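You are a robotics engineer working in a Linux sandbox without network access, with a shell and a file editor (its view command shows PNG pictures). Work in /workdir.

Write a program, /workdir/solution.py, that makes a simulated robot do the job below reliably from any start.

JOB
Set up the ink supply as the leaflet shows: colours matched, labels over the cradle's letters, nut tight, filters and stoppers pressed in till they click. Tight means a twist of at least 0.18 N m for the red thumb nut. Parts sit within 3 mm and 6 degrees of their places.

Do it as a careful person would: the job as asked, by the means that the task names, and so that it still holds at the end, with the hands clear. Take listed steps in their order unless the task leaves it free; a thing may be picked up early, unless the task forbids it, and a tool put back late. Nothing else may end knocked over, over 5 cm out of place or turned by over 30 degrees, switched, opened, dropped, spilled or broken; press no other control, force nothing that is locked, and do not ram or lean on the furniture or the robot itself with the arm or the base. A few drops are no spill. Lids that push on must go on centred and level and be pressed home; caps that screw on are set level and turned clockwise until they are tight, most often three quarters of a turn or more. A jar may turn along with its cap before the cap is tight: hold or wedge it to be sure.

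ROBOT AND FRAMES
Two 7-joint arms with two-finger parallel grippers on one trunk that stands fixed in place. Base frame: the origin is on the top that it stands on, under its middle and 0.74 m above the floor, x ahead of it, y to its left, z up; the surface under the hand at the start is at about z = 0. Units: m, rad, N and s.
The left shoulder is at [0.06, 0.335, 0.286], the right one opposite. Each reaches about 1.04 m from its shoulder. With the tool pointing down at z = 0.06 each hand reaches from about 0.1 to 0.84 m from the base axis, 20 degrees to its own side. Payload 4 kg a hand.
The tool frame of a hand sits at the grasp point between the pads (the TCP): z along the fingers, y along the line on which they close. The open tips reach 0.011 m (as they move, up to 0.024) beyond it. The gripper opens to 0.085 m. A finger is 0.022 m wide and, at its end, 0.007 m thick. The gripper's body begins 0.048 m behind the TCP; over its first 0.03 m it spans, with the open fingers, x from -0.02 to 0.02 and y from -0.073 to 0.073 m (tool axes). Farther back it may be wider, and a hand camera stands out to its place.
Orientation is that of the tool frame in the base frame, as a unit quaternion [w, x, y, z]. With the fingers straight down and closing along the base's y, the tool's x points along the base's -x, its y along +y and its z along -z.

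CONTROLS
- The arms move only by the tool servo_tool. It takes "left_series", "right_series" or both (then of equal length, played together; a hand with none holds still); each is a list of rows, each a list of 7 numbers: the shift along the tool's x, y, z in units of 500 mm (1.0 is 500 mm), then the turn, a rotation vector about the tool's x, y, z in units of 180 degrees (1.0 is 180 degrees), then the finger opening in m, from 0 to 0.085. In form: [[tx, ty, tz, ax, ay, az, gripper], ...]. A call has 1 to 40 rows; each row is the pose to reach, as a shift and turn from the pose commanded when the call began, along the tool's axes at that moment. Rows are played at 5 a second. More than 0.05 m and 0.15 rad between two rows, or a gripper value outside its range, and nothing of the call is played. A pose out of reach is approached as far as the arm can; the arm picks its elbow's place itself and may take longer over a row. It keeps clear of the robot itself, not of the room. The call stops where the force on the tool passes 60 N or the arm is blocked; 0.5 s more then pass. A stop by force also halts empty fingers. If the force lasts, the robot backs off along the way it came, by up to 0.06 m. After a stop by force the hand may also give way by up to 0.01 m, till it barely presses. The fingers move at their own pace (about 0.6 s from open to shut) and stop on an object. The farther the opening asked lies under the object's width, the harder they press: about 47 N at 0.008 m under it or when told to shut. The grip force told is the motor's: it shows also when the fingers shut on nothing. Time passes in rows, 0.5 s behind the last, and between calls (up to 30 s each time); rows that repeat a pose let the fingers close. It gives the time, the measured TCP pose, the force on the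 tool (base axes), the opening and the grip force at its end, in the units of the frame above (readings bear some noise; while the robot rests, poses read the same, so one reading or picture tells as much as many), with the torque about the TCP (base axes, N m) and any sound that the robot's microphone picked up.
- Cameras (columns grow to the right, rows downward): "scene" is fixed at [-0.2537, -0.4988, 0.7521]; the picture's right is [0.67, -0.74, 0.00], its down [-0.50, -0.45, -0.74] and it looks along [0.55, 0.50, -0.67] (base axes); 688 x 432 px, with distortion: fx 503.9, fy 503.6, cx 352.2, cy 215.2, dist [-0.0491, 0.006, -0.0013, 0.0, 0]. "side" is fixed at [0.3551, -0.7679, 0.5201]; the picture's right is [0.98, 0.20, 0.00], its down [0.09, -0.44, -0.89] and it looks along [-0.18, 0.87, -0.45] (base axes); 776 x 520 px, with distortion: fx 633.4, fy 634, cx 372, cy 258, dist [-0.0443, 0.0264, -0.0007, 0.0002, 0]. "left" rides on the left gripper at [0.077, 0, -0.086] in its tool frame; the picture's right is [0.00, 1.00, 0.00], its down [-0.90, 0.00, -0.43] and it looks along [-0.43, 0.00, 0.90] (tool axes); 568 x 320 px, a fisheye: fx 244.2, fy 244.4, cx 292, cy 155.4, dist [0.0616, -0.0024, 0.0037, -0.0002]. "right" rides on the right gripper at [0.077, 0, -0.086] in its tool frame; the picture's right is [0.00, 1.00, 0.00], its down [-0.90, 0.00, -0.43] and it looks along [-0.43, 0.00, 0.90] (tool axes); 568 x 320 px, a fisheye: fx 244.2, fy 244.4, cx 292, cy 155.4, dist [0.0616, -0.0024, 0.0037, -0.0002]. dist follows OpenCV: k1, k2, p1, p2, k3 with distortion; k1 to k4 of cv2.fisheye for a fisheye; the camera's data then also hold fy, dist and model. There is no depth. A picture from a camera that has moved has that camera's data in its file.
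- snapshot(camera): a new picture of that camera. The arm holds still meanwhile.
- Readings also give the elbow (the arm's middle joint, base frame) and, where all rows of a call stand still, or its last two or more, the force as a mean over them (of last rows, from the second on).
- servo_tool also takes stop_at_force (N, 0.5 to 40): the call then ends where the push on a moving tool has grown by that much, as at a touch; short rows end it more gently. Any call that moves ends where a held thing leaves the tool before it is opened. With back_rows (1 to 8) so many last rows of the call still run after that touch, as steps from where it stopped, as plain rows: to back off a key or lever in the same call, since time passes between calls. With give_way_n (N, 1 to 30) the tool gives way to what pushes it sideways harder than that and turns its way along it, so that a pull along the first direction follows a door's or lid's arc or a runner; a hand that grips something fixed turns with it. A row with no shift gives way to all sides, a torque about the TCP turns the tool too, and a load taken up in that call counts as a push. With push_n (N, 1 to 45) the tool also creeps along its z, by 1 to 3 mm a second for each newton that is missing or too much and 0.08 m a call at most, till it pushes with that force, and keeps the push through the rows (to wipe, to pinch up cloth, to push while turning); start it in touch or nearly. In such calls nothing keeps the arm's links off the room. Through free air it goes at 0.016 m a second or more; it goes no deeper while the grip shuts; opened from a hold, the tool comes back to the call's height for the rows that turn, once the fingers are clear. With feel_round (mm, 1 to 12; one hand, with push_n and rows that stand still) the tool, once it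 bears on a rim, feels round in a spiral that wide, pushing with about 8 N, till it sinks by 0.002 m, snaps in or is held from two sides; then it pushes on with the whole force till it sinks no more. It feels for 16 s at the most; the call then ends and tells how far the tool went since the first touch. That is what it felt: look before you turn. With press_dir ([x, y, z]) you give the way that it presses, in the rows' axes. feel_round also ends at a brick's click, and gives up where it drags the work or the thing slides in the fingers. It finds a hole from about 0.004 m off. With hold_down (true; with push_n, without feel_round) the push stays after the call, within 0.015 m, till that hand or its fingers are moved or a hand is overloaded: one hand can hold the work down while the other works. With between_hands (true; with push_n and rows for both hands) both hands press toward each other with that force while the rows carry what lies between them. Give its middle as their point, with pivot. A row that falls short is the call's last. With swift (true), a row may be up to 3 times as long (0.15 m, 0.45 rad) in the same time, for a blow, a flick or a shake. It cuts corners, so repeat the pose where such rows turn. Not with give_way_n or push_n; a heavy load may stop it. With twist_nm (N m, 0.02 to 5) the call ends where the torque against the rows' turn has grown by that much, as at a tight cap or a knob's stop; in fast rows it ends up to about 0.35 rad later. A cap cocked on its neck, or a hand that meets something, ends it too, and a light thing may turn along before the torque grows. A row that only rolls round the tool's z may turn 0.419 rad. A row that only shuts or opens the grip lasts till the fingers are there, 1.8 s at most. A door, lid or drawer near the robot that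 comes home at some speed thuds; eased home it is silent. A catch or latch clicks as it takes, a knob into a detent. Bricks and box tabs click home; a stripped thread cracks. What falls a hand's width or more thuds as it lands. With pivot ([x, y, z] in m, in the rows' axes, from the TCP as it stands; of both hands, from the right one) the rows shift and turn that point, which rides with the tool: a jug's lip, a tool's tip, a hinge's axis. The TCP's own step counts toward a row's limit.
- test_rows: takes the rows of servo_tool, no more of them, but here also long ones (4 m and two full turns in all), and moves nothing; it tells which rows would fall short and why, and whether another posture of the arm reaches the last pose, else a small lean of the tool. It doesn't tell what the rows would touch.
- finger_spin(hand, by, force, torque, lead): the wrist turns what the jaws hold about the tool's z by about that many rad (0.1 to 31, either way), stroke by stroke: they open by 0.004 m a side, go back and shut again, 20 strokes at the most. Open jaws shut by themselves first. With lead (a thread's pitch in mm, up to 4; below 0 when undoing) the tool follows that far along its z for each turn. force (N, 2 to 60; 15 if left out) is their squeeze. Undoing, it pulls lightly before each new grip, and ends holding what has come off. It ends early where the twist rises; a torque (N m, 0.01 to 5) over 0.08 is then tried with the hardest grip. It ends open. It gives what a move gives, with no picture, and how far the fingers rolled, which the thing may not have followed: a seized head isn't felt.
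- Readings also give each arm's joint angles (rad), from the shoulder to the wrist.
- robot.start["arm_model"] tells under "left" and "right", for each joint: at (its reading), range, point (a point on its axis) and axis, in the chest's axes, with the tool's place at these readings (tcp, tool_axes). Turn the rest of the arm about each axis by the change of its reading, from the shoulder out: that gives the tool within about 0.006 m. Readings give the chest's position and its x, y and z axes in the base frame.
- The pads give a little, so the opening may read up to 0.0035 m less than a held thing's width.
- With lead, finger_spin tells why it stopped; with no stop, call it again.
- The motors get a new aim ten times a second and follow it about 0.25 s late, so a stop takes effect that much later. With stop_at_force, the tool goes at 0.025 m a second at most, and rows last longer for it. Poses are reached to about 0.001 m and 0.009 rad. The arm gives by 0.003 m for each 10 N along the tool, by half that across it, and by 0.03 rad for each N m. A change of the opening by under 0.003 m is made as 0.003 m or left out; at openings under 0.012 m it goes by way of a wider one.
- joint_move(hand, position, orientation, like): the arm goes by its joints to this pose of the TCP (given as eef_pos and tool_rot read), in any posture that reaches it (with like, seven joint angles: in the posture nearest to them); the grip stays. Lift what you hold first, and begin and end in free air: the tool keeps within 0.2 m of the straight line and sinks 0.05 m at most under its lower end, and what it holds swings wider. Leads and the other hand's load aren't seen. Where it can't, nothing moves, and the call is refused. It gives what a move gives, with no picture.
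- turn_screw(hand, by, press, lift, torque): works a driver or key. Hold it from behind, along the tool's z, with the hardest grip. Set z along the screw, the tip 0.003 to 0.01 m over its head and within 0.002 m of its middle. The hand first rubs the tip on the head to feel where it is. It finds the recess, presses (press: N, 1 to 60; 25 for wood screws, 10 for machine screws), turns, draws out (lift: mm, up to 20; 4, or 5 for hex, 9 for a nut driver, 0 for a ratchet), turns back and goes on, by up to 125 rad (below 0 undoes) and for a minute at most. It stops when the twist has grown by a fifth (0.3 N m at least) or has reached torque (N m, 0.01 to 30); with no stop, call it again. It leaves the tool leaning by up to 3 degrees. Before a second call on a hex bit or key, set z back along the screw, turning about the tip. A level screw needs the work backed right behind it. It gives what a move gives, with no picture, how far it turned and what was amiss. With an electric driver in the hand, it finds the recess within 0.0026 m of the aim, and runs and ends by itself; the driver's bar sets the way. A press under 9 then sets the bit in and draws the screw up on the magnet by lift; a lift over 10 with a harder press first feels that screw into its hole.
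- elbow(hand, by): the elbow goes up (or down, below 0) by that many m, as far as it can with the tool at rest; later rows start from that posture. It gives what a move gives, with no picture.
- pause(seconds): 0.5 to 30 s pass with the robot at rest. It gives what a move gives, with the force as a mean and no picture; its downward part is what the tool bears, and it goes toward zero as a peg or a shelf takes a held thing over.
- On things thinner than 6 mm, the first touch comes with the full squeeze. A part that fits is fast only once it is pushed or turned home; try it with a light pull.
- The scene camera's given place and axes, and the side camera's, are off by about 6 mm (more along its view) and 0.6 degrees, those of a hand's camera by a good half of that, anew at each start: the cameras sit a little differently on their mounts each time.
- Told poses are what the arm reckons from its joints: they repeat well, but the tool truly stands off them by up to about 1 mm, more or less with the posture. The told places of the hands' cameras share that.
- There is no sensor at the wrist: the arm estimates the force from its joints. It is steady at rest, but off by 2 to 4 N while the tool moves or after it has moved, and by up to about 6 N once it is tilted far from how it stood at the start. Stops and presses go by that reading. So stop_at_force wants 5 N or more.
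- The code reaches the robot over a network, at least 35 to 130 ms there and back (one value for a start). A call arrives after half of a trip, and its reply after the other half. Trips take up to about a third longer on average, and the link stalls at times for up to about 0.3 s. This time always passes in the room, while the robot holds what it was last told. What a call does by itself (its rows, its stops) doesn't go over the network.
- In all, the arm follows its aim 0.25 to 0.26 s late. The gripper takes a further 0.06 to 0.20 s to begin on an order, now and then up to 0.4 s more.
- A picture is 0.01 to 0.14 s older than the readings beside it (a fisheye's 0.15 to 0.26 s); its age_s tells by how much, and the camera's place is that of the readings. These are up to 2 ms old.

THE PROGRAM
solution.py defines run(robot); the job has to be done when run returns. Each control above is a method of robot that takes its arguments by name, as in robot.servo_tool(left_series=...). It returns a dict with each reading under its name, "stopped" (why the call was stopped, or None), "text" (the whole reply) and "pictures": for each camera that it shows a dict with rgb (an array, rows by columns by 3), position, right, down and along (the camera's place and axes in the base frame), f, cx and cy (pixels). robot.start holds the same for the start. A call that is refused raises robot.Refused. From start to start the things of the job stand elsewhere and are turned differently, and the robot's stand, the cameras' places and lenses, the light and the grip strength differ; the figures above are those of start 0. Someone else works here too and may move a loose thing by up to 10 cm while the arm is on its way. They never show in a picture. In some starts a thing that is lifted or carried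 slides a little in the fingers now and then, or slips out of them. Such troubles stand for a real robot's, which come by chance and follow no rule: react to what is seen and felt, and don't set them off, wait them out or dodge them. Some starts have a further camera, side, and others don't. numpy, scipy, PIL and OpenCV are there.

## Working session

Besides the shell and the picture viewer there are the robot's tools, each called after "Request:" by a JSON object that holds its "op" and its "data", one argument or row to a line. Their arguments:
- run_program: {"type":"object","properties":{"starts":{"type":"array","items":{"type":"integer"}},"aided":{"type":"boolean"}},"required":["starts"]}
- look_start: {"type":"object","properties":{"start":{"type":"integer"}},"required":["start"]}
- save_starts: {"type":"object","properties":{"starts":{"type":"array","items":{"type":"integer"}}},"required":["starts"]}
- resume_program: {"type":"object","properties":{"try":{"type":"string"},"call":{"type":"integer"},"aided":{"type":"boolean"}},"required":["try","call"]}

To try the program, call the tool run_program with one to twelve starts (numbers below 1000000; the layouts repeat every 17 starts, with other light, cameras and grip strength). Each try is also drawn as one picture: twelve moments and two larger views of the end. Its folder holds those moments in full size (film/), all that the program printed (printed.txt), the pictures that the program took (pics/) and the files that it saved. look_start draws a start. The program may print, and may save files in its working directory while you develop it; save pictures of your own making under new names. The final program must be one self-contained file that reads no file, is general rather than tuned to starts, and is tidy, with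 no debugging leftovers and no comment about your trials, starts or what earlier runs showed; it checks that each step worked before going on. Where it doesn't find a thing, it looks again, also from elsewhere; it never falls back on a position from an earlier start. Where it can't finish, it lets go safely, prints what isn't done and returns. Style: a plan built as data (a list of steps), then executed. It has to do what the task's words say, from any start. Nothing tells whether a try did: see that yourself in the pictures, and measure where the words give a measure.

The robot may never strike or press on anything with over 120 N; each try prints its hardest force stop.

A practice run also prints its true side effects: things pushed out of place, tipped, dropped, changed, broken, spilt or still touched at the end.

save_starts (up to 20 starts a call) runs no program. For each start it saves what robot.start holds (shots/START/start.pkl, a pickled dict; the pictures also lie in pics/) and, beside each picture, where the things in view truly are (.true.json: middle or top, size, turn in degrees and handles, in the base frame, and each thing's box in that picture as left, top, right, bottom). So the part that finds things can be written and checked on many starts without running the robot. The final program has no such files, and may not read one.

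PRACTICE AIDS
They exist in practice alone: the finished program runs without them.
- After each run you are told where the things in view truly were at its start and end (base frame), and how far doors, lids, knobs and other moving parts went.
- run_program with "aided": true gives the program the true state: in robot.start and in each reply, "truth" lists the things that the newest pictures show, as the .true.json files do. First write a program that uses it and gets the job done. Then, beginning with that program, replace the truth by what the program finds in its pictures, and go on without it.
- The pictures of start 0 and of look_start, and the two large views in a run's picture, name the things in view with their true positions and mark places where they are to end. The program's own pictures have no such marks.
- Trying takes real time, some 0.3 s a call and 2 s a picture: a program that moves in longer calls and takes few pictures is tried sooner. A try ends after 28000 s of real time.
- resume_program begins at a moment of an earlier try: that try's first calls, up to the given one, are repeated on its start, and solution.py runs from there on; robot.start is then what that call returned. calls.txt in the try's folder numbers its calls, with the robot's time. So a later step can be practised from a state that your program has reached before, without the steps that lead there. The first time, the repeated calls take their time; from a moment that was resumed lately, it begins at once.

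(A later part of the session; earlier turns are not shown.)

```bash
cd /workdir && cat src/d_arm.py src/e_bench.py
```

```text
# ---------------------------------------------------------------- the arms

OPEN = 0.085
DOWN = np.diag([-1.0, 1.0, -1.0])


def zyz(R):
    """Both ways of making up each turn from turns about z, y and z."""
    first, last = np.arctan2(R[:, 1, 2], R[:, 0, 2]), np.arctan2(R[:, 2, 1], -R[:, 2, 0])
    middle = np.arccos(np.clip(R[:, 2, 2], -1, 1))
    return np.c_[first, middle, last], np.c_[first + np.pi, -middle, last + np.pi]


def between(a, b, share):
    return Pose(a.R @ turn(share * rotvec(a.R.T @ b.R)), a.p + share * (b.p - a.p))


class Chain:
    """The joints of one arm."""

    def __init__(self, start, hand):
        model = start["arm_model"][hand]
        chest = Pose(np.array(start["chest axes"]).T, start["chest position"])
        self.at, self.limits = np.array(model["at"]), np.array(model["range"]).T
        self.points, self.axes = chest(model["point"]), unit(np.array(model["axis"]) @ chest.R.T)
        self.tool = chest @ Pose(Rotation.from_matrix(np.array(model["tool_axes"]).T).as_matrix(), model["tcp"])
        points, axes, self.raised = self.place(np.zeros(7))
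        self.signs = np.sign([axis @ (Z, Y)[j % 2] for j, axis in enumerate(axes)])
        self.shoulder = np.r_[points[0, :2], points[1, 2]]
        self.lengths = np.diff(np.r_[points[1::2, 2], self.raised.p[2]])

    def place(self, q):
        """The joints' places and axes and the tool's pose at these joint angles."""
        frame, points, axes = Pose(), [], []
        for point, axis, R in zip(self.points, self.axes, turn(self.axes * (q - self.at)[:, None])):
            points.append(frame(point))
            axes.append(frame.R @ axis)
            frame = frame @ Pose(R, point - R @ point)
        return np.array(points), np.array(axes), frame @ self.tool

    def postures(self, pose):
        """Joint angles, near enough for planning, that reach the pose with the elbow up; and their strain."""
        upper, fore, hand = self.lengths
        span = pose.p - hand * pose.R[:, 2] - self.shoulder
        reach, ahead = np.linalg.norm(span), unit(span)
        if not upper - fore + 0.05 < reach < upper + fore - 0.03:
            return np.zeros((0, 7)), np.zeros(0)
        swivel = np.linspace(-0.9, 0.9, 19)
        lift = np.arccos((upper ** 2 + reach ** 2 - fore ** 2) / (2 * upper * reach))
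        bend = np.arccos((reach ** 2 - upper ** 2 - fore ** 2) / (2 * upper * fore))
        side = unit(np.cross(Z, ahead))
        R = turn(swivel[:, None] * ahead) @ np.c_[np.cross(side, ahead), side, ahead] @ turn(-lift * Y)
        wrists = zyz((R @ turn(bend * Y)).transpose(0, 2, 1) @ pose.R @ self.raised.R.T)
        q = np.concatenate([np.c_[a, 0 * swivel + bend, b] for a in zyz(R) for b in wrists])
        q = (q * self.signs + np.pi) % (2 * np.pi) - np.pi
        slack = np.minimum(q - self.limits[0], self.limits[1] - q)
        slack[:, 5] = np.minimum(slack[:, 5], np.abs(q[:, 5]))
        strain = 1.5 * np.tile(swivel, 4) ** 2 + 12 * (np.maximum(0.5 - slack, 0) ** 2).sum(1) + 0.1 * q[:, 2] ** 2
        strain += 4 * max(1.2 - bend, 0) ** 2
        keep = slack.min(1) > 0.15
        return q[keep], strain[keep]

    def follow(self, q, a, b):
        """The joint angles with which a straight move from a to b would end, or None if it cannot be made."""
        distance, turning = a.gap(b)
        for share in np.linspace(0, 1, 2 + int(max(distance / 0.05, turning / 0.15)))[1:]:
            options, strain = self.postures(between(a, b, share))
            jumps = np.linalg.norm(options - q, axis=1)
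            if not len(options) or jumps.min() > 0.6:
                return None
            q = options[np.argmin(jumps + 0.1 * strain)]
        return q

    def stages(self, a, b):
        """The stops that cut a sweep from joint angles a to b into legs on which the tool goes nearly straight."""
        tools = np.array([self.place(q)[2].p for q in np.linspace(a, b, 9)])
        way, offsets = unit(tools[-1] - tools[0]), tools - tools[0]
        straying = np.linalg.norm(offsets - np.outer(offsets @ way, way), axis=1).max()
        if straying < 0.16 and min(tools[0, 2], tools[-1, 2]) - tools[:, 2].min() < 0.035:
            return []
        middle = (a + b) / 2
        return self.stages(a, middle) + [(self.place(middle)[2], middle)] + self.stages(middle, b)

    def limbs(self, q):
        """Solids round the whole arm at these joint angles."""
        points, _, tool = self.place(q)
        corners = np.array([self.shoulder * [1, 1, 0], self.shoulder, points[3], points[5], tool.p]) / MM
        return sum((beam(a, b, 120, 120, True).grown([0, 0, 0.03]) for a, b in zip(corners, corners[1:])), Solids())


class Link:
    """The line to the robot, with its newest readings."""

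    def __init__(self, robot):
        self.robot, self.readings = robot, robot.start

    def call(self, control, **arguments):
        try:
            self.readings = getattr(self.robot, control)(**arguments)
        except self.robot.Refused as refusal:
            raise Trouble(f"{control} was refused: {refusal}") from None
        return self.readings


class Arm:
    """One arm with its hand and camera."""

    def __init__(self, link, hand):
        self.link, self.hand = link, hand
        self.chain, self.lens = Chain(link.readings, hand), Lens()
        self.opening = OPEN
        self.load = None        # the part in the fingers
        self.hold = None        # its pose in the tool frame
        self.grasp = None       # the grip in which it was taken

    def read(self, name):
        return np.array(self.link.readings[f"{self.hand}_{name}"])

    @property
    def pose(self):
        return Pose(Rotation.from_quat(np.roll(self.read("tool_rot"), -1)).as_matrix(), self.read("eef_pos"))

    @property
    def joints(self):
        return self.read("joint angles")

    @property
    def width(self):
        return float(self.read("gripper_width"))

    @property
    def holds(self):
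        """Whether the fingers stand as they would round their load."""
        return self.load is not None and -0.0055 < self.width - self.grasp.width < 0.003

    def body(self, opening):
        """The hand at this opening, unless it has a load."""
        return hand_body(self.width if self.load else opening, self.load, self.hold)

    @property
    def load_pose(self):
        return self.pose @ self.hold

    def glide(self, target, opening=None, stride=0.04, rest=0, **options):
        """A straight move; `rest` adds rows that stand still at the end."""
        self.opening = self.opening if opening is None else float(np.clip(opening, 0, OPEN))
        move = self.pose.inv() @ target
        shift, turning = move.p, rotvec(move.R)
        count = int(np.clip(max(np.linalg.norm(shift) / stride, np.linalg.norm(turning) / 0.14), 0, 39 - rest)) + 1
        shares = np.minimum(np.arange(1, count + rest + 1) / count, 1)
        rows = [[*(share * shift / 0.5).tolist(), *(share * turning / np.pi).tolist(), self.opening] for share in shares]
        return self.link.call("servo_tool", **{f"{self.hand}_series": rows}, **options)

    def shift(self, by, **options):
        return self.glide(self.pose.shifted(by), **options)

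    def grip(self, opening, rest=1):
        return self.glide(self.pose, opening, rest=rest)

    def sweep(self, target, posture):
        """A move by the joints, through free air."""
        quaternion = np.roll(Rotation.from_matrix(target.R).as_quat(), 1)
        return self.link.call("joint_move", hand=self.hand, position=target.p.tolist(),
                              orientation=quaternion.tolist(), like=posture.tolist())

    def look(self):
        picture = self.link.robot.snapshot(camera=self.hand)["pictures"][self.hand]
        return View(picture, self.lens, min(self.width, OPEN))

# ---------------------------------------------------------------- what stands where

def attitudes(count, *tips):
    """Each of the turns (about x and y, in degrees) by which a part may be tipped, at so many headings."""
    tipped = Rotation.from_euler("xy", tips, degrees=True).as_matrix()
    return np.array([spin.R @ R for R in tipped for spin in spins(count)])


@dataclass(eq=False)
class Kind:
    """One sort of part.  Lengths are in metres along its own z, from its origin."""
    shape: Shape
    attitudes: np.ndarray   # how it may be found lying
    twin: Pose              # the turn that leaves it looking nearly the same
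    size: float             # a width that no straight-sided patch of it exceeds
    slack: float            # how far from its middle it may be spotted
    foot: float             # its lower end
    depth: float            # how far it goes in, from the first touch to its seat
    radius: float = 0.0     # of the piece that the fingers take, if it is round
    half: float = 0.0       # half the length of that piece

    @property
    def round(self):
        return self.radius > 0

    def height(self, R):
        """How high its origin is over what it stands or lies flat on; a standing plug has its spigot in a hole."""
        if self.round:
            return self.half if abs(R[2, 2]) > 0.8 else self.radius
        return -(shape_body(self.shape).points @ R[2]).min()


HALF_TURN, OVERTURN = Pose(turn(np.pi * Z)), Pose(turn(np.pi * X))
PLUG_ATTITUDES = np.r_[attitudes(1, (0, 0), (0, 180)), attitudes(18, (0, 65), (0, 90), (0, 115))]
TANK = Kind(tank_shape(), attitudes(24, (0, 0), (0, 58), (0, 90), (55, 0), (90, 0)), HALF_TURN, 0.1, 0.03,
            -42 * MM, (CRADLE_TOP - SLOT_FLOOR) * MM)
BAR = Kind(bar_shape(), attitudes(60, (0, 0), (90, 0), (0, 15), (0, 32)), None, 0.03, 0.085, -5 * MM, 21 * MM)
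NUT = Kind(nut_shape(), np.r_[attitudes(1, (0, 0)), attitudes(12, (0, 25), (0, 60), (0, 90))], None, 0.04, 0.012,
           -8 * MM, 11 * MM, 13.7 * MM, 8 * MM)
FILTER = Kind(filter_shape(), PLUG_ATTITUDES, OVERTURN, 0.026, 0.01, -12 * MM, 7 * MM, 8 * MM, 5 * MM)
STOPPER = Kind(stopper_shape(), PLUG_ATTITUDES, None, 0.026, 0.01, -13 * MM, 7 * MM, 7.1 * MM, 6 * MM)


@dataclass(eq=False)
class Part:
    name: str
    kind: Kind
    colour: str
    seat: Pose              # where it belongs, in the frame of its base
    base: "Part" = None     # the tank that it goes into; None stands for the cradle
    pose: Pose = None       # where it was last seen; None while it is lost or carried
    fitted: bool = False

    @property
    def middle(self):
        points = shape_body(self.kind.shape).points
        return self.pose((points.max(0) + points.min(0)) / 2)


def kit():
    """The parts in the order of the leaflet."""
    def at(x, y, z):
        return upright(np.array([x, y, z]) * MM)

    top = SLOT_FLOOR + TANK_HEIGHT
    tanks = [Part(f"{colour} tank", TANK, colour, at(SLOT_X[colour], 0, top - 42))
             for colour in ("black", "cyan", "yellow", "magenta")]
    clamp = [Part("clamp bar", BAR, "white", at(0, 0, top + 5)), Part("thumb nut", NUT, "red", at(0, 0, top + 18))]
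    filters = [Part(f"filter of the {tank.name}", FILTER, "white", at(0, PORT_Y, 59), tank) for tank in tanks]
    stoppers = [Part(f"{tank.colour} stopper", STOPPER, tank.colour, at(0, -PORT_Y, 60), tank) for tank in tanks]
    return tanks + clamp + filters + stoppers


class Body:
    """Solids together with points on them, so that gaps can be measured from either side."""

    def __init__(self, solids, points):
        self.solids, self.points = solids, points

    def __add__(self, other):
        return Body(self.solids + other.solids, np.r_[self.points, other.points])

    def placed(self, pose):
        return Body(self.solids.placed(pose), pose(self.points))

    def gap(self, other):
        """The least distance from a smaller body, as far as it is under a few centimetres."""
        low, high = other.points.min(0) - 0.04, other.points.max(0) + 0.04
        points = self.points[((self.points > low) & (self.points < high)).all(1)]
        near = self.solids.near((low + high) / 2, np.linalg.norm(high - low) / 2)
        return min(near.distance(other.points).min(), other.solids.distance(points).min(initial=1))


def body(solids, step=0.008, faces=False):
    return Body(solids, solids.skin(step, faces))


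@lru_cache(None)
def shape_body(shape):
    return body(shape.solids, 0.012)


@lru_cache(None)
def finger_body(opening_mm):
    pads, links = finger_solids(opening_mm * MM)
    return body(pads, 0.006) + body((links + PALM).grown(2 * MM), 0.02)


WRIST_BODY = body(WRIST.grown(8 * MM), 0.035, faces=True)
TRUNK = (cylinder(0, 0, 70, (0, 80)) + box((-130, 90), (-40, 40), (70, 125)) + beam((0, 0, 115), (-100, 0, 550), 60, 60, True)
         + cylinder(60, 330, 58, (0, 450)) + cylinder(60, -330, 58, (0, 450)))
TABLE = box((-1000, 1500), (-1500, 1500), (-500, 0))
# What shares the table with the board, from the board's middle: two trays, the leaflet's stand, the walls.
NEIGHBOURS = (box((-155, 110), (384, 410), (0, 72)) + box((-155, 110), (410, 710), (0, 125))
              + box((-175, 95), (-790, -468), (0, 110))
              + box((145, 400), (-340, 340), (0, 10)) + beam((245, 0, -70), (460, 0, 225), 236, 680)
              + box((390, 600), (-1500, 1500), (0, 1500)) + box((-1000, 600), (-1200, -980), (0, 1500)))


class Bench:
    """The kit on the table, as far as it has been seen."""

    def __init__(self):
        self.board = None
        self.cradle = None
        self.parts = kit()

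    def things(self, but=None):
        """The shape and pose of everything of the kit that has been found."""
        found = [(BOARD, self.board), (CRADLE, self.cradle)]
        found += [(part.kind.shape, part.pose) for part in self.parts if part is not but]
        return [(shape, pose) for shape, pose in found if pose is not None]

    def room(self, visit=None):
        """What stands round the board.  Its bounds are generous, so they give way where a part is to be fetched."""
        if self.board is None:
            return TRUNK
        neighbours = NEIGHBOURS.placed(upright(self.board.p))
        if visit is not None:
            neighbours = neighbours.grown(-np.clip(0.03 - neighbours.distance([visit])[0], 0, 0.04))
        return TRUNK + neighbours[neighbours.half.min(1) > 0]

    def screens(self, but=None, cradle=True):
        """What may hide an edge from a camera."""
        solids = [shape.solids.placed(pose) for shape, pose in self.things(but)[1:] if cradle or shape is not CRADLE]
        return sum(solids, TRUNK)

    def obstacles(self, but=None, visit=None):
        fixed = Body(TABLE + self.room(visit), TRUNK.skin(0.03, faces=False))
        return sum((shape_body(shape).placed(pose) for shape, pose in self.things(but)), fixed)

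    def base_of(self, part):
        return self.cradle if part.base is None else part.base.pose

    def place_of(self, part):
        """Where the part belongs now."""
        return self.base_of(part) @ part.seat

    def move_cradle(self, pose):
        """Note the cradle's new place; what is fitted to it goes along."""
        for part in self.parts:
            if part.fitted:
                part.pose = pose @ self.cradle.inv() @ part.pose
        self.cradle = pose

    def levels(self, point):
        """The heights of the table, and of the board, rack or rests, at or next to a point."""
        solids = BOARD.solids.placed(self.board).near((*point[:2], BOARD_TOP), 0.04)
        well_on_board = (np.abs(self.board.inv()(point)) < BOARD.solids.half[0] - 0.025)[:2].all()
        return np.r_[[] if well_on_board else 0, solids.c[:, 2] + solids.half[:, 2]]
```

```bash
cd /workdir && cat src/f_pilot.py src/g_grips.py
```

```text
# ---------------------------------------------------------------- moving about

CRUISE = 0.165      # the hand and its load cross the table no lower than this
# Directions in which the camera of an upright hand sees past the fingers.
SIGHTS = unit([(0.1, -0.5, -1), (0.1, 0.5, -1), (0, 0, -1), (0.62, 0, -1), (0.45, -0.45, -1), (0.45, 0.45, -1)])


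def hand_body(opening, load=None, hold=None):
    hand = finger_body(int(round(opening / MM))) + WRIST_BODY
    return hand if load is None else hand + shape_body(load.kind.shape).placed(hold)


def raised(pose, hand, extra=0.0):
    """The pose lifted straight up to where the hand may cross the table."""
    return pose.shifted(Z * (max(CRUISE - pose(hand.points)[:, 2].min(), 0) + extra))


def eye_pose(target, distance, heading, pitch, aside):
    """The tool pose whose camera looks at the target, pitched from straight down toward the heading.

    The target shows `aside` rad from the picture's middle, away from the fingers."""
    sight = turn(Z * heading) @ turn(-pitch * Y)
    lean = np.arcsin(-CAMERA_MOUNT.R[0, 2]) - aside
    R = sight @ turn(lean * Y) @ DOWN
    return Pose(R, target + distance * sight[:, 2] - R @ CAMERA_MOUNT.p)


class Pilot:
    """Takes the hands from place to place, one at a time, clear of everything known."""

    def __init__(self, robot, bench):
        link = Link(robot)
        self.arms, self.bench = [Arm(link, hand) for hand in HANDS], bench
        self.crew = list(self.arms)     # the arms that can reach the work
        self.active = None
        self.snags = []                 # (arm, pose) of aims that were not reached

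    @property
    def carrier(self):
        """The arm that holds a part, if any."""
        return next((arm for arm in self.arms if arm.load), None)

    def other(self, arm):
        return self.arms[arm is self.arms[0]]

    def park_pose(self, arm):
        side = np.sign(arm.chain.shoulder[1])
        return Pose(turn(-Z * side * 2.6) @ DOWN, (0.2, side * 0.72, 0.3))

    def ease(self, arm, pose, hand, before):
        """How awkward it is to come down on this pose from the joint angles `before`, and the angles there."""
        q, strain = arm.chain.postures(pose)
        snags = sum(other is arm and np.less(pose.gap(snag), (0.03, 0.15)).all() for other, snag in self.snags)
        costs = strain + 0.15 * np.abs(q - before).max(1, initial=0) + 2 * snags
        for k in np.argsort(costs)[:3]:
            if arm.chain.follow(q[k], pose, raised(pose, hand)) is not None:
                return costs[k], q[k]
        return np.inf, before

    def engage(self, arm):
        """Put the other arm aside before this one works."""
        if self.active is not arm:
            self.park(self.other(arm))
            self.active = arm

    def park(self, arm):
        if arm.pose.gap(self.park_pose(arm))[0] > 0.02:
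            self._travel(arm, self.park_pose(arm))

    def travel(self, arm, target, opening=None, onward=None):
        """Bring the tool to a pose in free air, in a posture from which it can go on to `onward`."""
        self.engage(arm)
        try:
            self._travel(arm, target, opening, onward)
        except Trouble:
            self.snags += [(arm, target), (arm, onward or target)]
            raise

    def _travel(self, arm, target, opening=None, onward=None):
        opening = arm.opening if opening is None else opening
        hand = hand_body(max(arm.width, opening), arm.load, arm.hold)
        other = self.other(arm)
        obstacles = self.bench.obstacles(arm.load, min(target.p, arm.pose.p, key=lambda p: p[2])) + body(other.chain.limbs(other.joints), 0.1)
        if not self._straight(arm, target, onward or target, hand, obstacles):
            start, route = self._route(arm, target, onward or target, hand, obstacles)
            if start.gap(arm.pose)[0] > 0.004:
                self._expect(arm, arm.glide(start), start)
            for end, last in route:
                for pose, posture in arm.chain.stages(arm.joints, last) + [(end, last)]:
                    self._sweep(arm, pose, posture)
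        self._expect(arm, arm.glide(target, opening, rest=3), target)

    def _sweep(self, arm, pose, posture):
        """A move by the joints, made in halves if it is refused as a whole."""
        try:
            reply = arm.sweep(pose, posture)
        except Trouble:
            if np.abs(posture - arm.joints).max() < 0.3:
                raise
            middle = (posture + arm.joints) / 2
            self._sweep(arm, arm.chain.place(middle)[2], middle)
            return self._sweep(arm, pose, posture)
        self._expect(arm, reply, pose)

    @staticmethod
    def _expect(arm, reply, pose):
        distance, turning = arm.pose.gap(pose)
        if reply["stopped"] or distance > 0.008 or turning > 0.06:
            raise Trouble(f"the {arm.hand} hand fell short of its aim ({reply['stopped'] or 'out of reach'})")

    @staticmethod
    def _straight(arm, target, onward, hand, obstacles):
        """Whether a short straight move will do."""
        start = arm.pose
        distance, turning = start.gap(target)
        if distance > 0.35 or turning > 1.1:
            return False
        q = arm.chain.follow(arm.joints, start, target)
        if q is None or arm.chain.follow(q, target, onward) is None:
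            return False
        shares = np.linspace(0, 1, 3 + int(distance / 0.015 + turning / 0.1))
        gaps = [obstacles.gap(hand.placed(between(start, target, share))) for share in shares]
        return min(gaps) >= min(0.015, gaps[0] - 0.001, gaps[-1] - 0.001)

    def _route(self, arm, target, onward, hand, obstacles):
        """Where to rise to, and the moves by the joints that lead from there to above the target."""
        def lifts(pose, q, origin):
            """The places over the pose that can be reached straight from the origin."""
            heights = [raised(pose, hand, extra) for extra in (0, 0.06, 0.14)]
            heights += [between(pose, heights[0], 0.6), pose]
            found = [(high, q if high.gap(origin)[0] < 0.004 else arm.chain.follow(q, origin, high)) for high in heights]
            return [(rank, high, top) for rank, (high, top) in enumerate(found) if top is not None]

        postures, strain = arm.chain.postures(onward)
        costs = strain + 0.15 * np.abs(postures - arm.joints).max(1, initial=0)
        ways = [(costs[k] + 0.2 * (rank + other_rank), start, first, end, last)
                for rank, start, first in lifts(arm.pose, arm.joints, arm.pose)
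                for k in np.argsort(costs)[:9:2] for other_rank, end, last in lifts(target, postures[k], onward)]
        ways.sort(key=lambda way: way[0])
        for detour in (False, True):
            for _, start, first, end, last in ways[:12 if detour else 40]:
                for stops in self._waypoints(arm, first, last) if detour else [[]]:
                    route = stops + [(end, last)]
                    legs = zip([first] + [q for _, q in route], [q for _, q in route])
                    if all(self._sweep_is_clear(arm.chain, a, b, hand, obstacles) for a, b in legs):
                        return start, route
        raise Trouble(f"no clear way for the {arm.hand} arm")

    @staticmethod
    def _waypoints(arm, first, last):
        """Single stops high over the table, those on the shortest detours first."""
        side, stops = np.sign(arm.chain.shoulder[1]), []
        for y, spin in itertools.product((-0.1, 0.15, 0.4), spins(6)):
            pose = Pose(spin.R @ DOWN, (0.33, side * y, 0.36))
            q, strain = arm.chain.postures(pose)
            stops += [(np.abs(q[k] - first).max() + np.abs(q[k] - last).max(), pose, q[k]) for k in np.argsort(strain)[:1]]
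        return [[stop[1:]] for stop in sorted(stops, key=lambda stop: stop[0])[:6]]

    @staticmethod
    def _sweep_is_clear(chain, a, b, hand, obstacles):
        def room(joints, _, tool):
            forearm = obstacles.solids.distance(np.linspace(joints[3], joints[5], 5)).min() - 0.06
            return min(obstacles.gap(hand.placed(tool)), forearm)

        placed = [chain.place(q) for q in np.linspace(a, b, 3 + int(np.abs(b - a).max() / 0.08))]
        needed = np.clip(min(room(*placed[0]), room(*placed[-1])) - 0.003, 0.004, 0.025)
        return all(room(*place) >= needed for place in placed)

    def watch(self, target, distances, but=None, wish=lambda sights: 0):
        """Two pictures of a point from directions well apart, taken with the hand upright where that is easiest.

        `wish` gives a further cost for the directions of sight."""
        hand, obstacles, screens = hand_body(OPEN), self.bench.obstacles(), self.bench.screens(but)
        options = []
        for arm, distance, spin in itertools.product(self.crew, distances, spins(12)):
            R, sights = spin.R @ DOWN, spin(SIGHTS)
            poses = [Pose(R, target - distance * sight - R @ CAMERA_MOUNT.p) for sight in sights]
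            costs = [self.ease(arm, pose, hand, arm.joints)[0] + 3 * screens.hide(pose(CAMERA_MOUNT.p), [target])[0]
                     for pose in poses]
            for picks in map(list, itertools.combinations(range(len(poses)), 2)):
                narrow = max(1 - angle(*sights[picks]), 0)
                cost = max(costs[k] for k in picks) + 2.5 * narrow + wish(sights[picks]) + 15 * distance
                options.append((cost + 0.8 * (arm is not self.active), arm, [poses[k] for k in picks]))
        is_free = lru_cache(None)(lambda pose: obstacles.gap(hand.placed(pose)) > 0.02)
        for cost, arm, poses in sorted(options, key=lambda option: option[0]):
            if cost < np.inf and all(map(is_free, poses)):
                poses.sort(key=lambda pose: pose.gap(arm.pose)[0])
                return [self.look_from(arm, pose, poses[-1]) for pose in poses]
        views = [view for heading in (0, 90, 180, 270)
                 for view in self.gaze(target, distances[1], [(heading + aside, 25) for aside in (0, 30, -30)])]
        if len(views) < 2:
            raise Trouble("no place from which to look")
        return views

    def gaze(self, target, distance, ways, arms=None, aside=0.18, screens=None):
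        """A list with one picture centred on the target, by the easiest (heading, pitch); empty if none can be had."""
        arms = [self.carrier] if self.carrier else arms or self.crew
        obstacles, screens, options = self.bench.obstacles(), screens or Solids(), []
        for arm, (rank, (heading, pitch)) in itertools.product(arms, enumerate(ways)):
            hand, pose = arm.body(OPEN), eye_pose(target, distance, heading * DEG, pitch * DEG, aside)
            if obstacles.gap(hand.placed(pose)) > 0.012 and not screens.hide(pose(CAMERA_MOUNT.p), [target])[0]:
                cost = self.ease(arm, pose, hand, arm.joints)[0] + 0.5 * rank + 0.8 * (arm is not self.active)
                options += [(cost, arm, pose)] * int(cost < np.inf)
        for _, arm, pose in sorted(options, key=lambda option: option[0])[:3]:
            with suppress(Trouble):
                return [self.look_from(arm, pose)]
        return []

    def look_from(self, arm, pose, onward=None):
        self.travel(arm, pose, None if arm.load else OPEN, onward)
        view = arm.look()
        if arm.load:
            view.fingers += arm.load.kind.shape.solids.grown(3 * MM).placed(arm.load_pose)
        return view


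# ---------------------------------------------------------------- choosing how to move a part

@dataclass(eq=False)
class Grip:
    tool: Pose              # the tool in the part's frame
    width: float
    cost: float
    final: bool = True      # whether the part can be fitted in this grip, not just moved

    @property
    def opening(self):
        """How far the fingers are apart on their way to the part."""
        return self.width + 0.012


@dataclass
class Transfer:
    cost: float = np.inf
    arm: Arm = None
    start: Pose = None
    grip: Grip = None
    goal: Pose = None
    final: bool = False     # whether the goal is the part's seat, or only a rest on the way


def lies(pose):
    return abs(pose.R[2, 2]) < 0.8


def stances(kind, pose):
    """The frames that describe the part equally well; a lying round part has its x upward."""
    if kind in (BAR, NUT) and pose.R[2, 2] < 0:
        pose = pose @ OVERTURN
    if not kind.round:
        return [pose]
    if lies(pose):
        pose = pose @ upright((0, 0, 0), np.arctan2(pose.R[2, 1], pose.R[2, 0]))
        return [pose, pose @ OVERTURN] if kind is NUT else [pose]
    return [pose @ spin for spin in spins(12)]


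def grips_at(tips, pointing, closing, width, cost, final=True):
    """The two grips, camera to either side, that put the middle between the finger tips at `tips`."""
    return [Grip(Pose(np.c_[np.cross(y, pointing), y, pointing], tips - pointing * tip_reach(width)), width, cost, final)
            for y in (closing, -closing)]


def leaning_grips(lean, along, corner, width, cost, final=True, frame=Pose()):
    """Grips with the hand leaning from the part's z toward its x.

    The edge of the tips crosses the axis `along` it toward -z, `corner` from that edge's far end."""
    pointing, edge = -np.cos(lean) * Z - np.sin(lean) * X, np.cos(lean) * X - np.sin(lean) * Z
    tips = -along * Z + (11 * MM - corner) * edge
    return grips_at(frame(tips), frame.R @ pointing, frame.R @ Y, width, cost, final)


@lru_cache(None)
def lying_grips(kind):
    """Grips on a round part that lies on its side.  Those from its upper end let it be stood up."""
    grips, ends = [], shape_body(kind.shape).points[:, 2]
    end_to_end = [Pose(turn(X * side * np.pi / 2), Z * (ends.max() + ends.min()) / 2) for side in (1, -1)]
    for lean, spare in itertools.product(np.array([33, 41, 50, 62, 75, 89]) * DEG, (2 * MM, 3.5 * MM)):
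        corner = (kind.radius - spare) / np.cos(lean)
        beyond, cost = max(corner - 22 * MM, 0) * np.sin(lean), 400 * spare
        along, width = 2.2 * MM + beyond, 2 * kind.radius
        grips += leaning_grips(lean, along, corner, width, cost + abs(lean - 40 * DEG), kind is not NUT)
        if kind is not NUT and lean > 45 * DEG:
            grips += leaning_grips(lean, along, corner, width, cost + 0.5, False, OVERTURN)
            for frame in end_to_end:
                grips += leaning_grips(lean, 4 * MM + beyond, corner, np.ptp(ends), cost + 1.5, False, frame)
    return grips


@lru_cache(None)
def tank_grips():
    grips = []
    leans = np.array([0, 15, -15, 30, -30, 45, -45, 60, -60, 90, -90]) * DEG
    for (closing, width), lean, depth in itertools.product(((Y, 0.048), (X, 0.030)), leans, (14, 5)):
        pointing, level = turn(closing * lean) @ -Z, abs(lean) > 80 * DEG
        tips = (0 if level else 28 * Z) + min(depth, 10 if level else depth) * pointing
        grips += grips_at(tips * MM, pointing, closing, width, 2 * abs(lean) + (14 - depth) / 10, not level)
    return grips


@lru_cache(None)
def bar_grips():
    """Across its width; or across its height, so as to tip it back when it lies on its side."""
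    grips = []
    for x, lean in itertools.product((0, 0.02, -0.02, 0.05, -0.05), (0, 0.5, -0.5)):
        cost = 20 * abs(x) + 2 * abs(lean)
        grips += grips_at(x * X - 3 * MM * Z + 11 * MM * abs(np.sin(lean)) * Z * 0.5, turn(Y * lean) @ -Z, Y, 0.014, cost, not lean)
        for side in (Y, -Y):
            grips += grips_at(x * X + 2 * MM * side, turn(Z * lean) @ side, Z, 0.010, cost, False)
    return grips


def grips_for(kind, pose):
    if kind in (TANK, BAR):
        return tank_grips() if kind is TANK else bar_grips()
    width = 2 * kind.radius
    if lies(pose):
        return lying_grips(kind)
    if kind is NUT:
        return [leaning_grips(lean, along * MM, 11 * MM, width, 3 * lean + 0.3 * (4 - along), not lean and along > 0)[0]
                for lean in (0, 0.35, 0.6) for along in (4, 1, -2)]
    if pose.R[2, 2] > 0:
        return [grip for lean in (0, 0.35, 0.6) for grip in leaning_grips(lean, 2.2 * MM, 11 * MM, width, lean)]
    return [grip for lean in (2.1, 2.3) for grip in leaning_grips(lean, -0.5 * MM, 2.5 * MM / np.cos(lean), width, 0, False)]


def rest_attitudes(kind, pose):
    """(cost, turn) for the ways in which a part may be put down, to be taken afresh."""
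    if kind in (FILTER, STOPPER):
        return [(0, spin.R @ turn(-Y * np.pi / 2)) for spin in spins(10)]
    rests = [(0, spin.R) for spin in spins(12 if kind is NUT else 8)]
    if kind is TANK and lies(pose):
        axis = np.argmax(np.abs(pose.R[2, :2]))
        rests += [(2, spin.R @ swing(pose.R[:, axis] * np.sign(pose.R[2, axis]), Z) @ pose.R) for spin in spins(8)]
    if kind is BAR and lies(pose):
        rests += [(2, spin.R @ turn(X * roll)) for spin in spins(4) for roll in (0.6, -0.6)]
    return rests


def crowding(obstacles, own, tool, grip):
    """How tight it is for the hand to come down to a grip, or to leave it; infinite where it would touch."""
    room = obstacles.gap(hand_body(grip.width).placed(tool))
    for lift in (0, 0.015, 0.035, 0.06):
        if room < 1.2 * MM:
            return np.inf
        hand = hand_body(grip.opening).placed(tool.shifted(lift * Z))
        room = min(room, obstacles.gap(hand), own.gap(hand))
    return np.inf if room < 1.2 * MM else max(1 - room / 0.004, 0)


class Planner:
    """Chooses the arm, the grip and the goal for moving a part."""

    def __init__(self, pilot, bench):
        self.pilot, self.bench = pilot, bench

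    def plan(self, part, afresh=False):
        """The next move for the part: to its seat, or else to a rest from where that is possible."""
        seat = self.bench.place_of(part)
        seats = [(0, seat @ spin) for spin in spins({TANK: 1, BAR: 2, NUT: 12}.get(part.kind, 24))]
        best = Transfer() if afresh else self.transfer(part, part.pose, seats, True)
        for spot in self.free_spots(part) if best.cost > 6 else []:
            rests = []
            for cost, R in rest_attitudes(part.kind, part.pose or self.pilot.carrier.load_pose):
                pose = Pose(R, spot + Z * part.kind.height(R))
                if part.kind is not NUT or not rests:
                    onward = min(self.transfer(part, pose, seats, True, held=False).cost, 8)
                rests += [(cost + onward + 400 * drop, pose.shifted(Z * drop)) for drop in (0, 3 * MM, 6 * MM)]
            best = min(best, self.transfer(part, part.pose, rests, False), key=lambda move: move.cost)
            if best.cost < 10:
                break
        if best.arm is None:
            raise Trouble(f"no way of moving the {part.name} is clear")
        return best

    def free_spots(self, part):
        """Places on the board with the most room round them."""
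        grid = self.bench.board([(x, y, BOARD_TOP) for x in np.arange(-0.1, 0.11, 0.02) for y in np.arange(-0.26, 0.27, 0.02)])
        rack_and_rests = BOARD.solids[1:].placed(self.bench.board)
        room = (self.bench.screens(part) + self.bench.room() + rack_and_rests).distance(grid + 0.008 * Z)
        needed = np.linalg.norm(shape_body(part.kind.shape).points, axis=1).max() + 0.008
        spots = []
        for k in np.argsort(0.1 * np.linalg.norm(grid - (0.4, 0, 0), axis=1) - np.minimum(room, 0.1)):
            if room[k] > min(needed, 0.9 * room.max()) and all(np.linalg.norm(grid[k] - spot) > 0.07 for spot in spots):
                spots.append(grid[k])
        return spots[:4]

    def pickings(self, part, pose, final):
        """(cost, arm, start, grip, joint angles) for each way of taking the part at this pose, easiest first."""
        obstacles, own = self.bench.obstacles(part, pose.p), shape_body(part.kind.shape).placed(pose)
        starts, ways = stances(part.kind, pose), []
        for start, grip in itertools.product(starts, grips_for(part.kind, starts[0])):
            tool = start @ grip.tool
            if tool.R[2, 2] < -0.3 and (grip.final or not final):
                cost = grip.cost + crowding(obstacles, own, tool, grip)
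                for arm in self.pilot.crew if cost < np.inf else []:
                    strain, q = self.pilot.ease(arm, tool, hand_body(grip.width, part, grip.tool.inv()), arm.joints)
                    ways.append((cost + strain + 0.8 * (arm is not self.pilot.active), arm, start, grip, q))
        return sorted((way for way in ways if way[0] < np.inf), key=lambda way: way[0])

    def placing(self, arm, part, grip, goals, before, limit):
        """The easiest of the (cost, pose) goals for a part held in this grip, with its whole cost."""
        hand, obstacles = hand_body(grip.width, part, grip.tool.inv()), self.bench.obstacles(part)
        goals = [(cost, goal) for cost, goal in goals if cost < limit and (goal @ grip.tool).R[2, 2] < 0.1]
        costs = [cost + self.pilot.ease(arm, goal @ grip.tool, hand, before)[0] for cost, goal in goals]
        best = (np.inf, None)
        for k in np.argsort(costs):
            if costs[k] >= min(best[0], limit):
                break
            goal = goals[k][1]
            cost = costs[k] + crowding(obstacles, shape_body(part.kind.shape).placed(goal), goal @ grip.tool, grip)
            if cost < best[0]:
                best = (cost, goal)
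        return best

    def transfer(self, part, pose, goals, final, held=True):
        """The best way of taking the part from this pose, or from the hand that holds it, to one of the goals."""
        best, carrier = Transfer(), self.pilot.carrier
        if held and carrier:
            grip = replace(carrier.grasp, tool=carrier.hold.inv())
            ways = [(0, carrier, None, grip, carrier.joints)] * (grip.final or not final)
        else:
            ways = self.pickings(part, pose, final)
        for cost, arm, start, grip, q in ways:
            if cost + min(cost for cost, _ in goals) >= best.cost:
                break
            more, goal = self.placing(arm, part, grip, goals, q, best.cost - cost)
            if cost + more < best.cost:
                best = Transfer(cost + more, arm, start, grip, goal, final)
        return best
```

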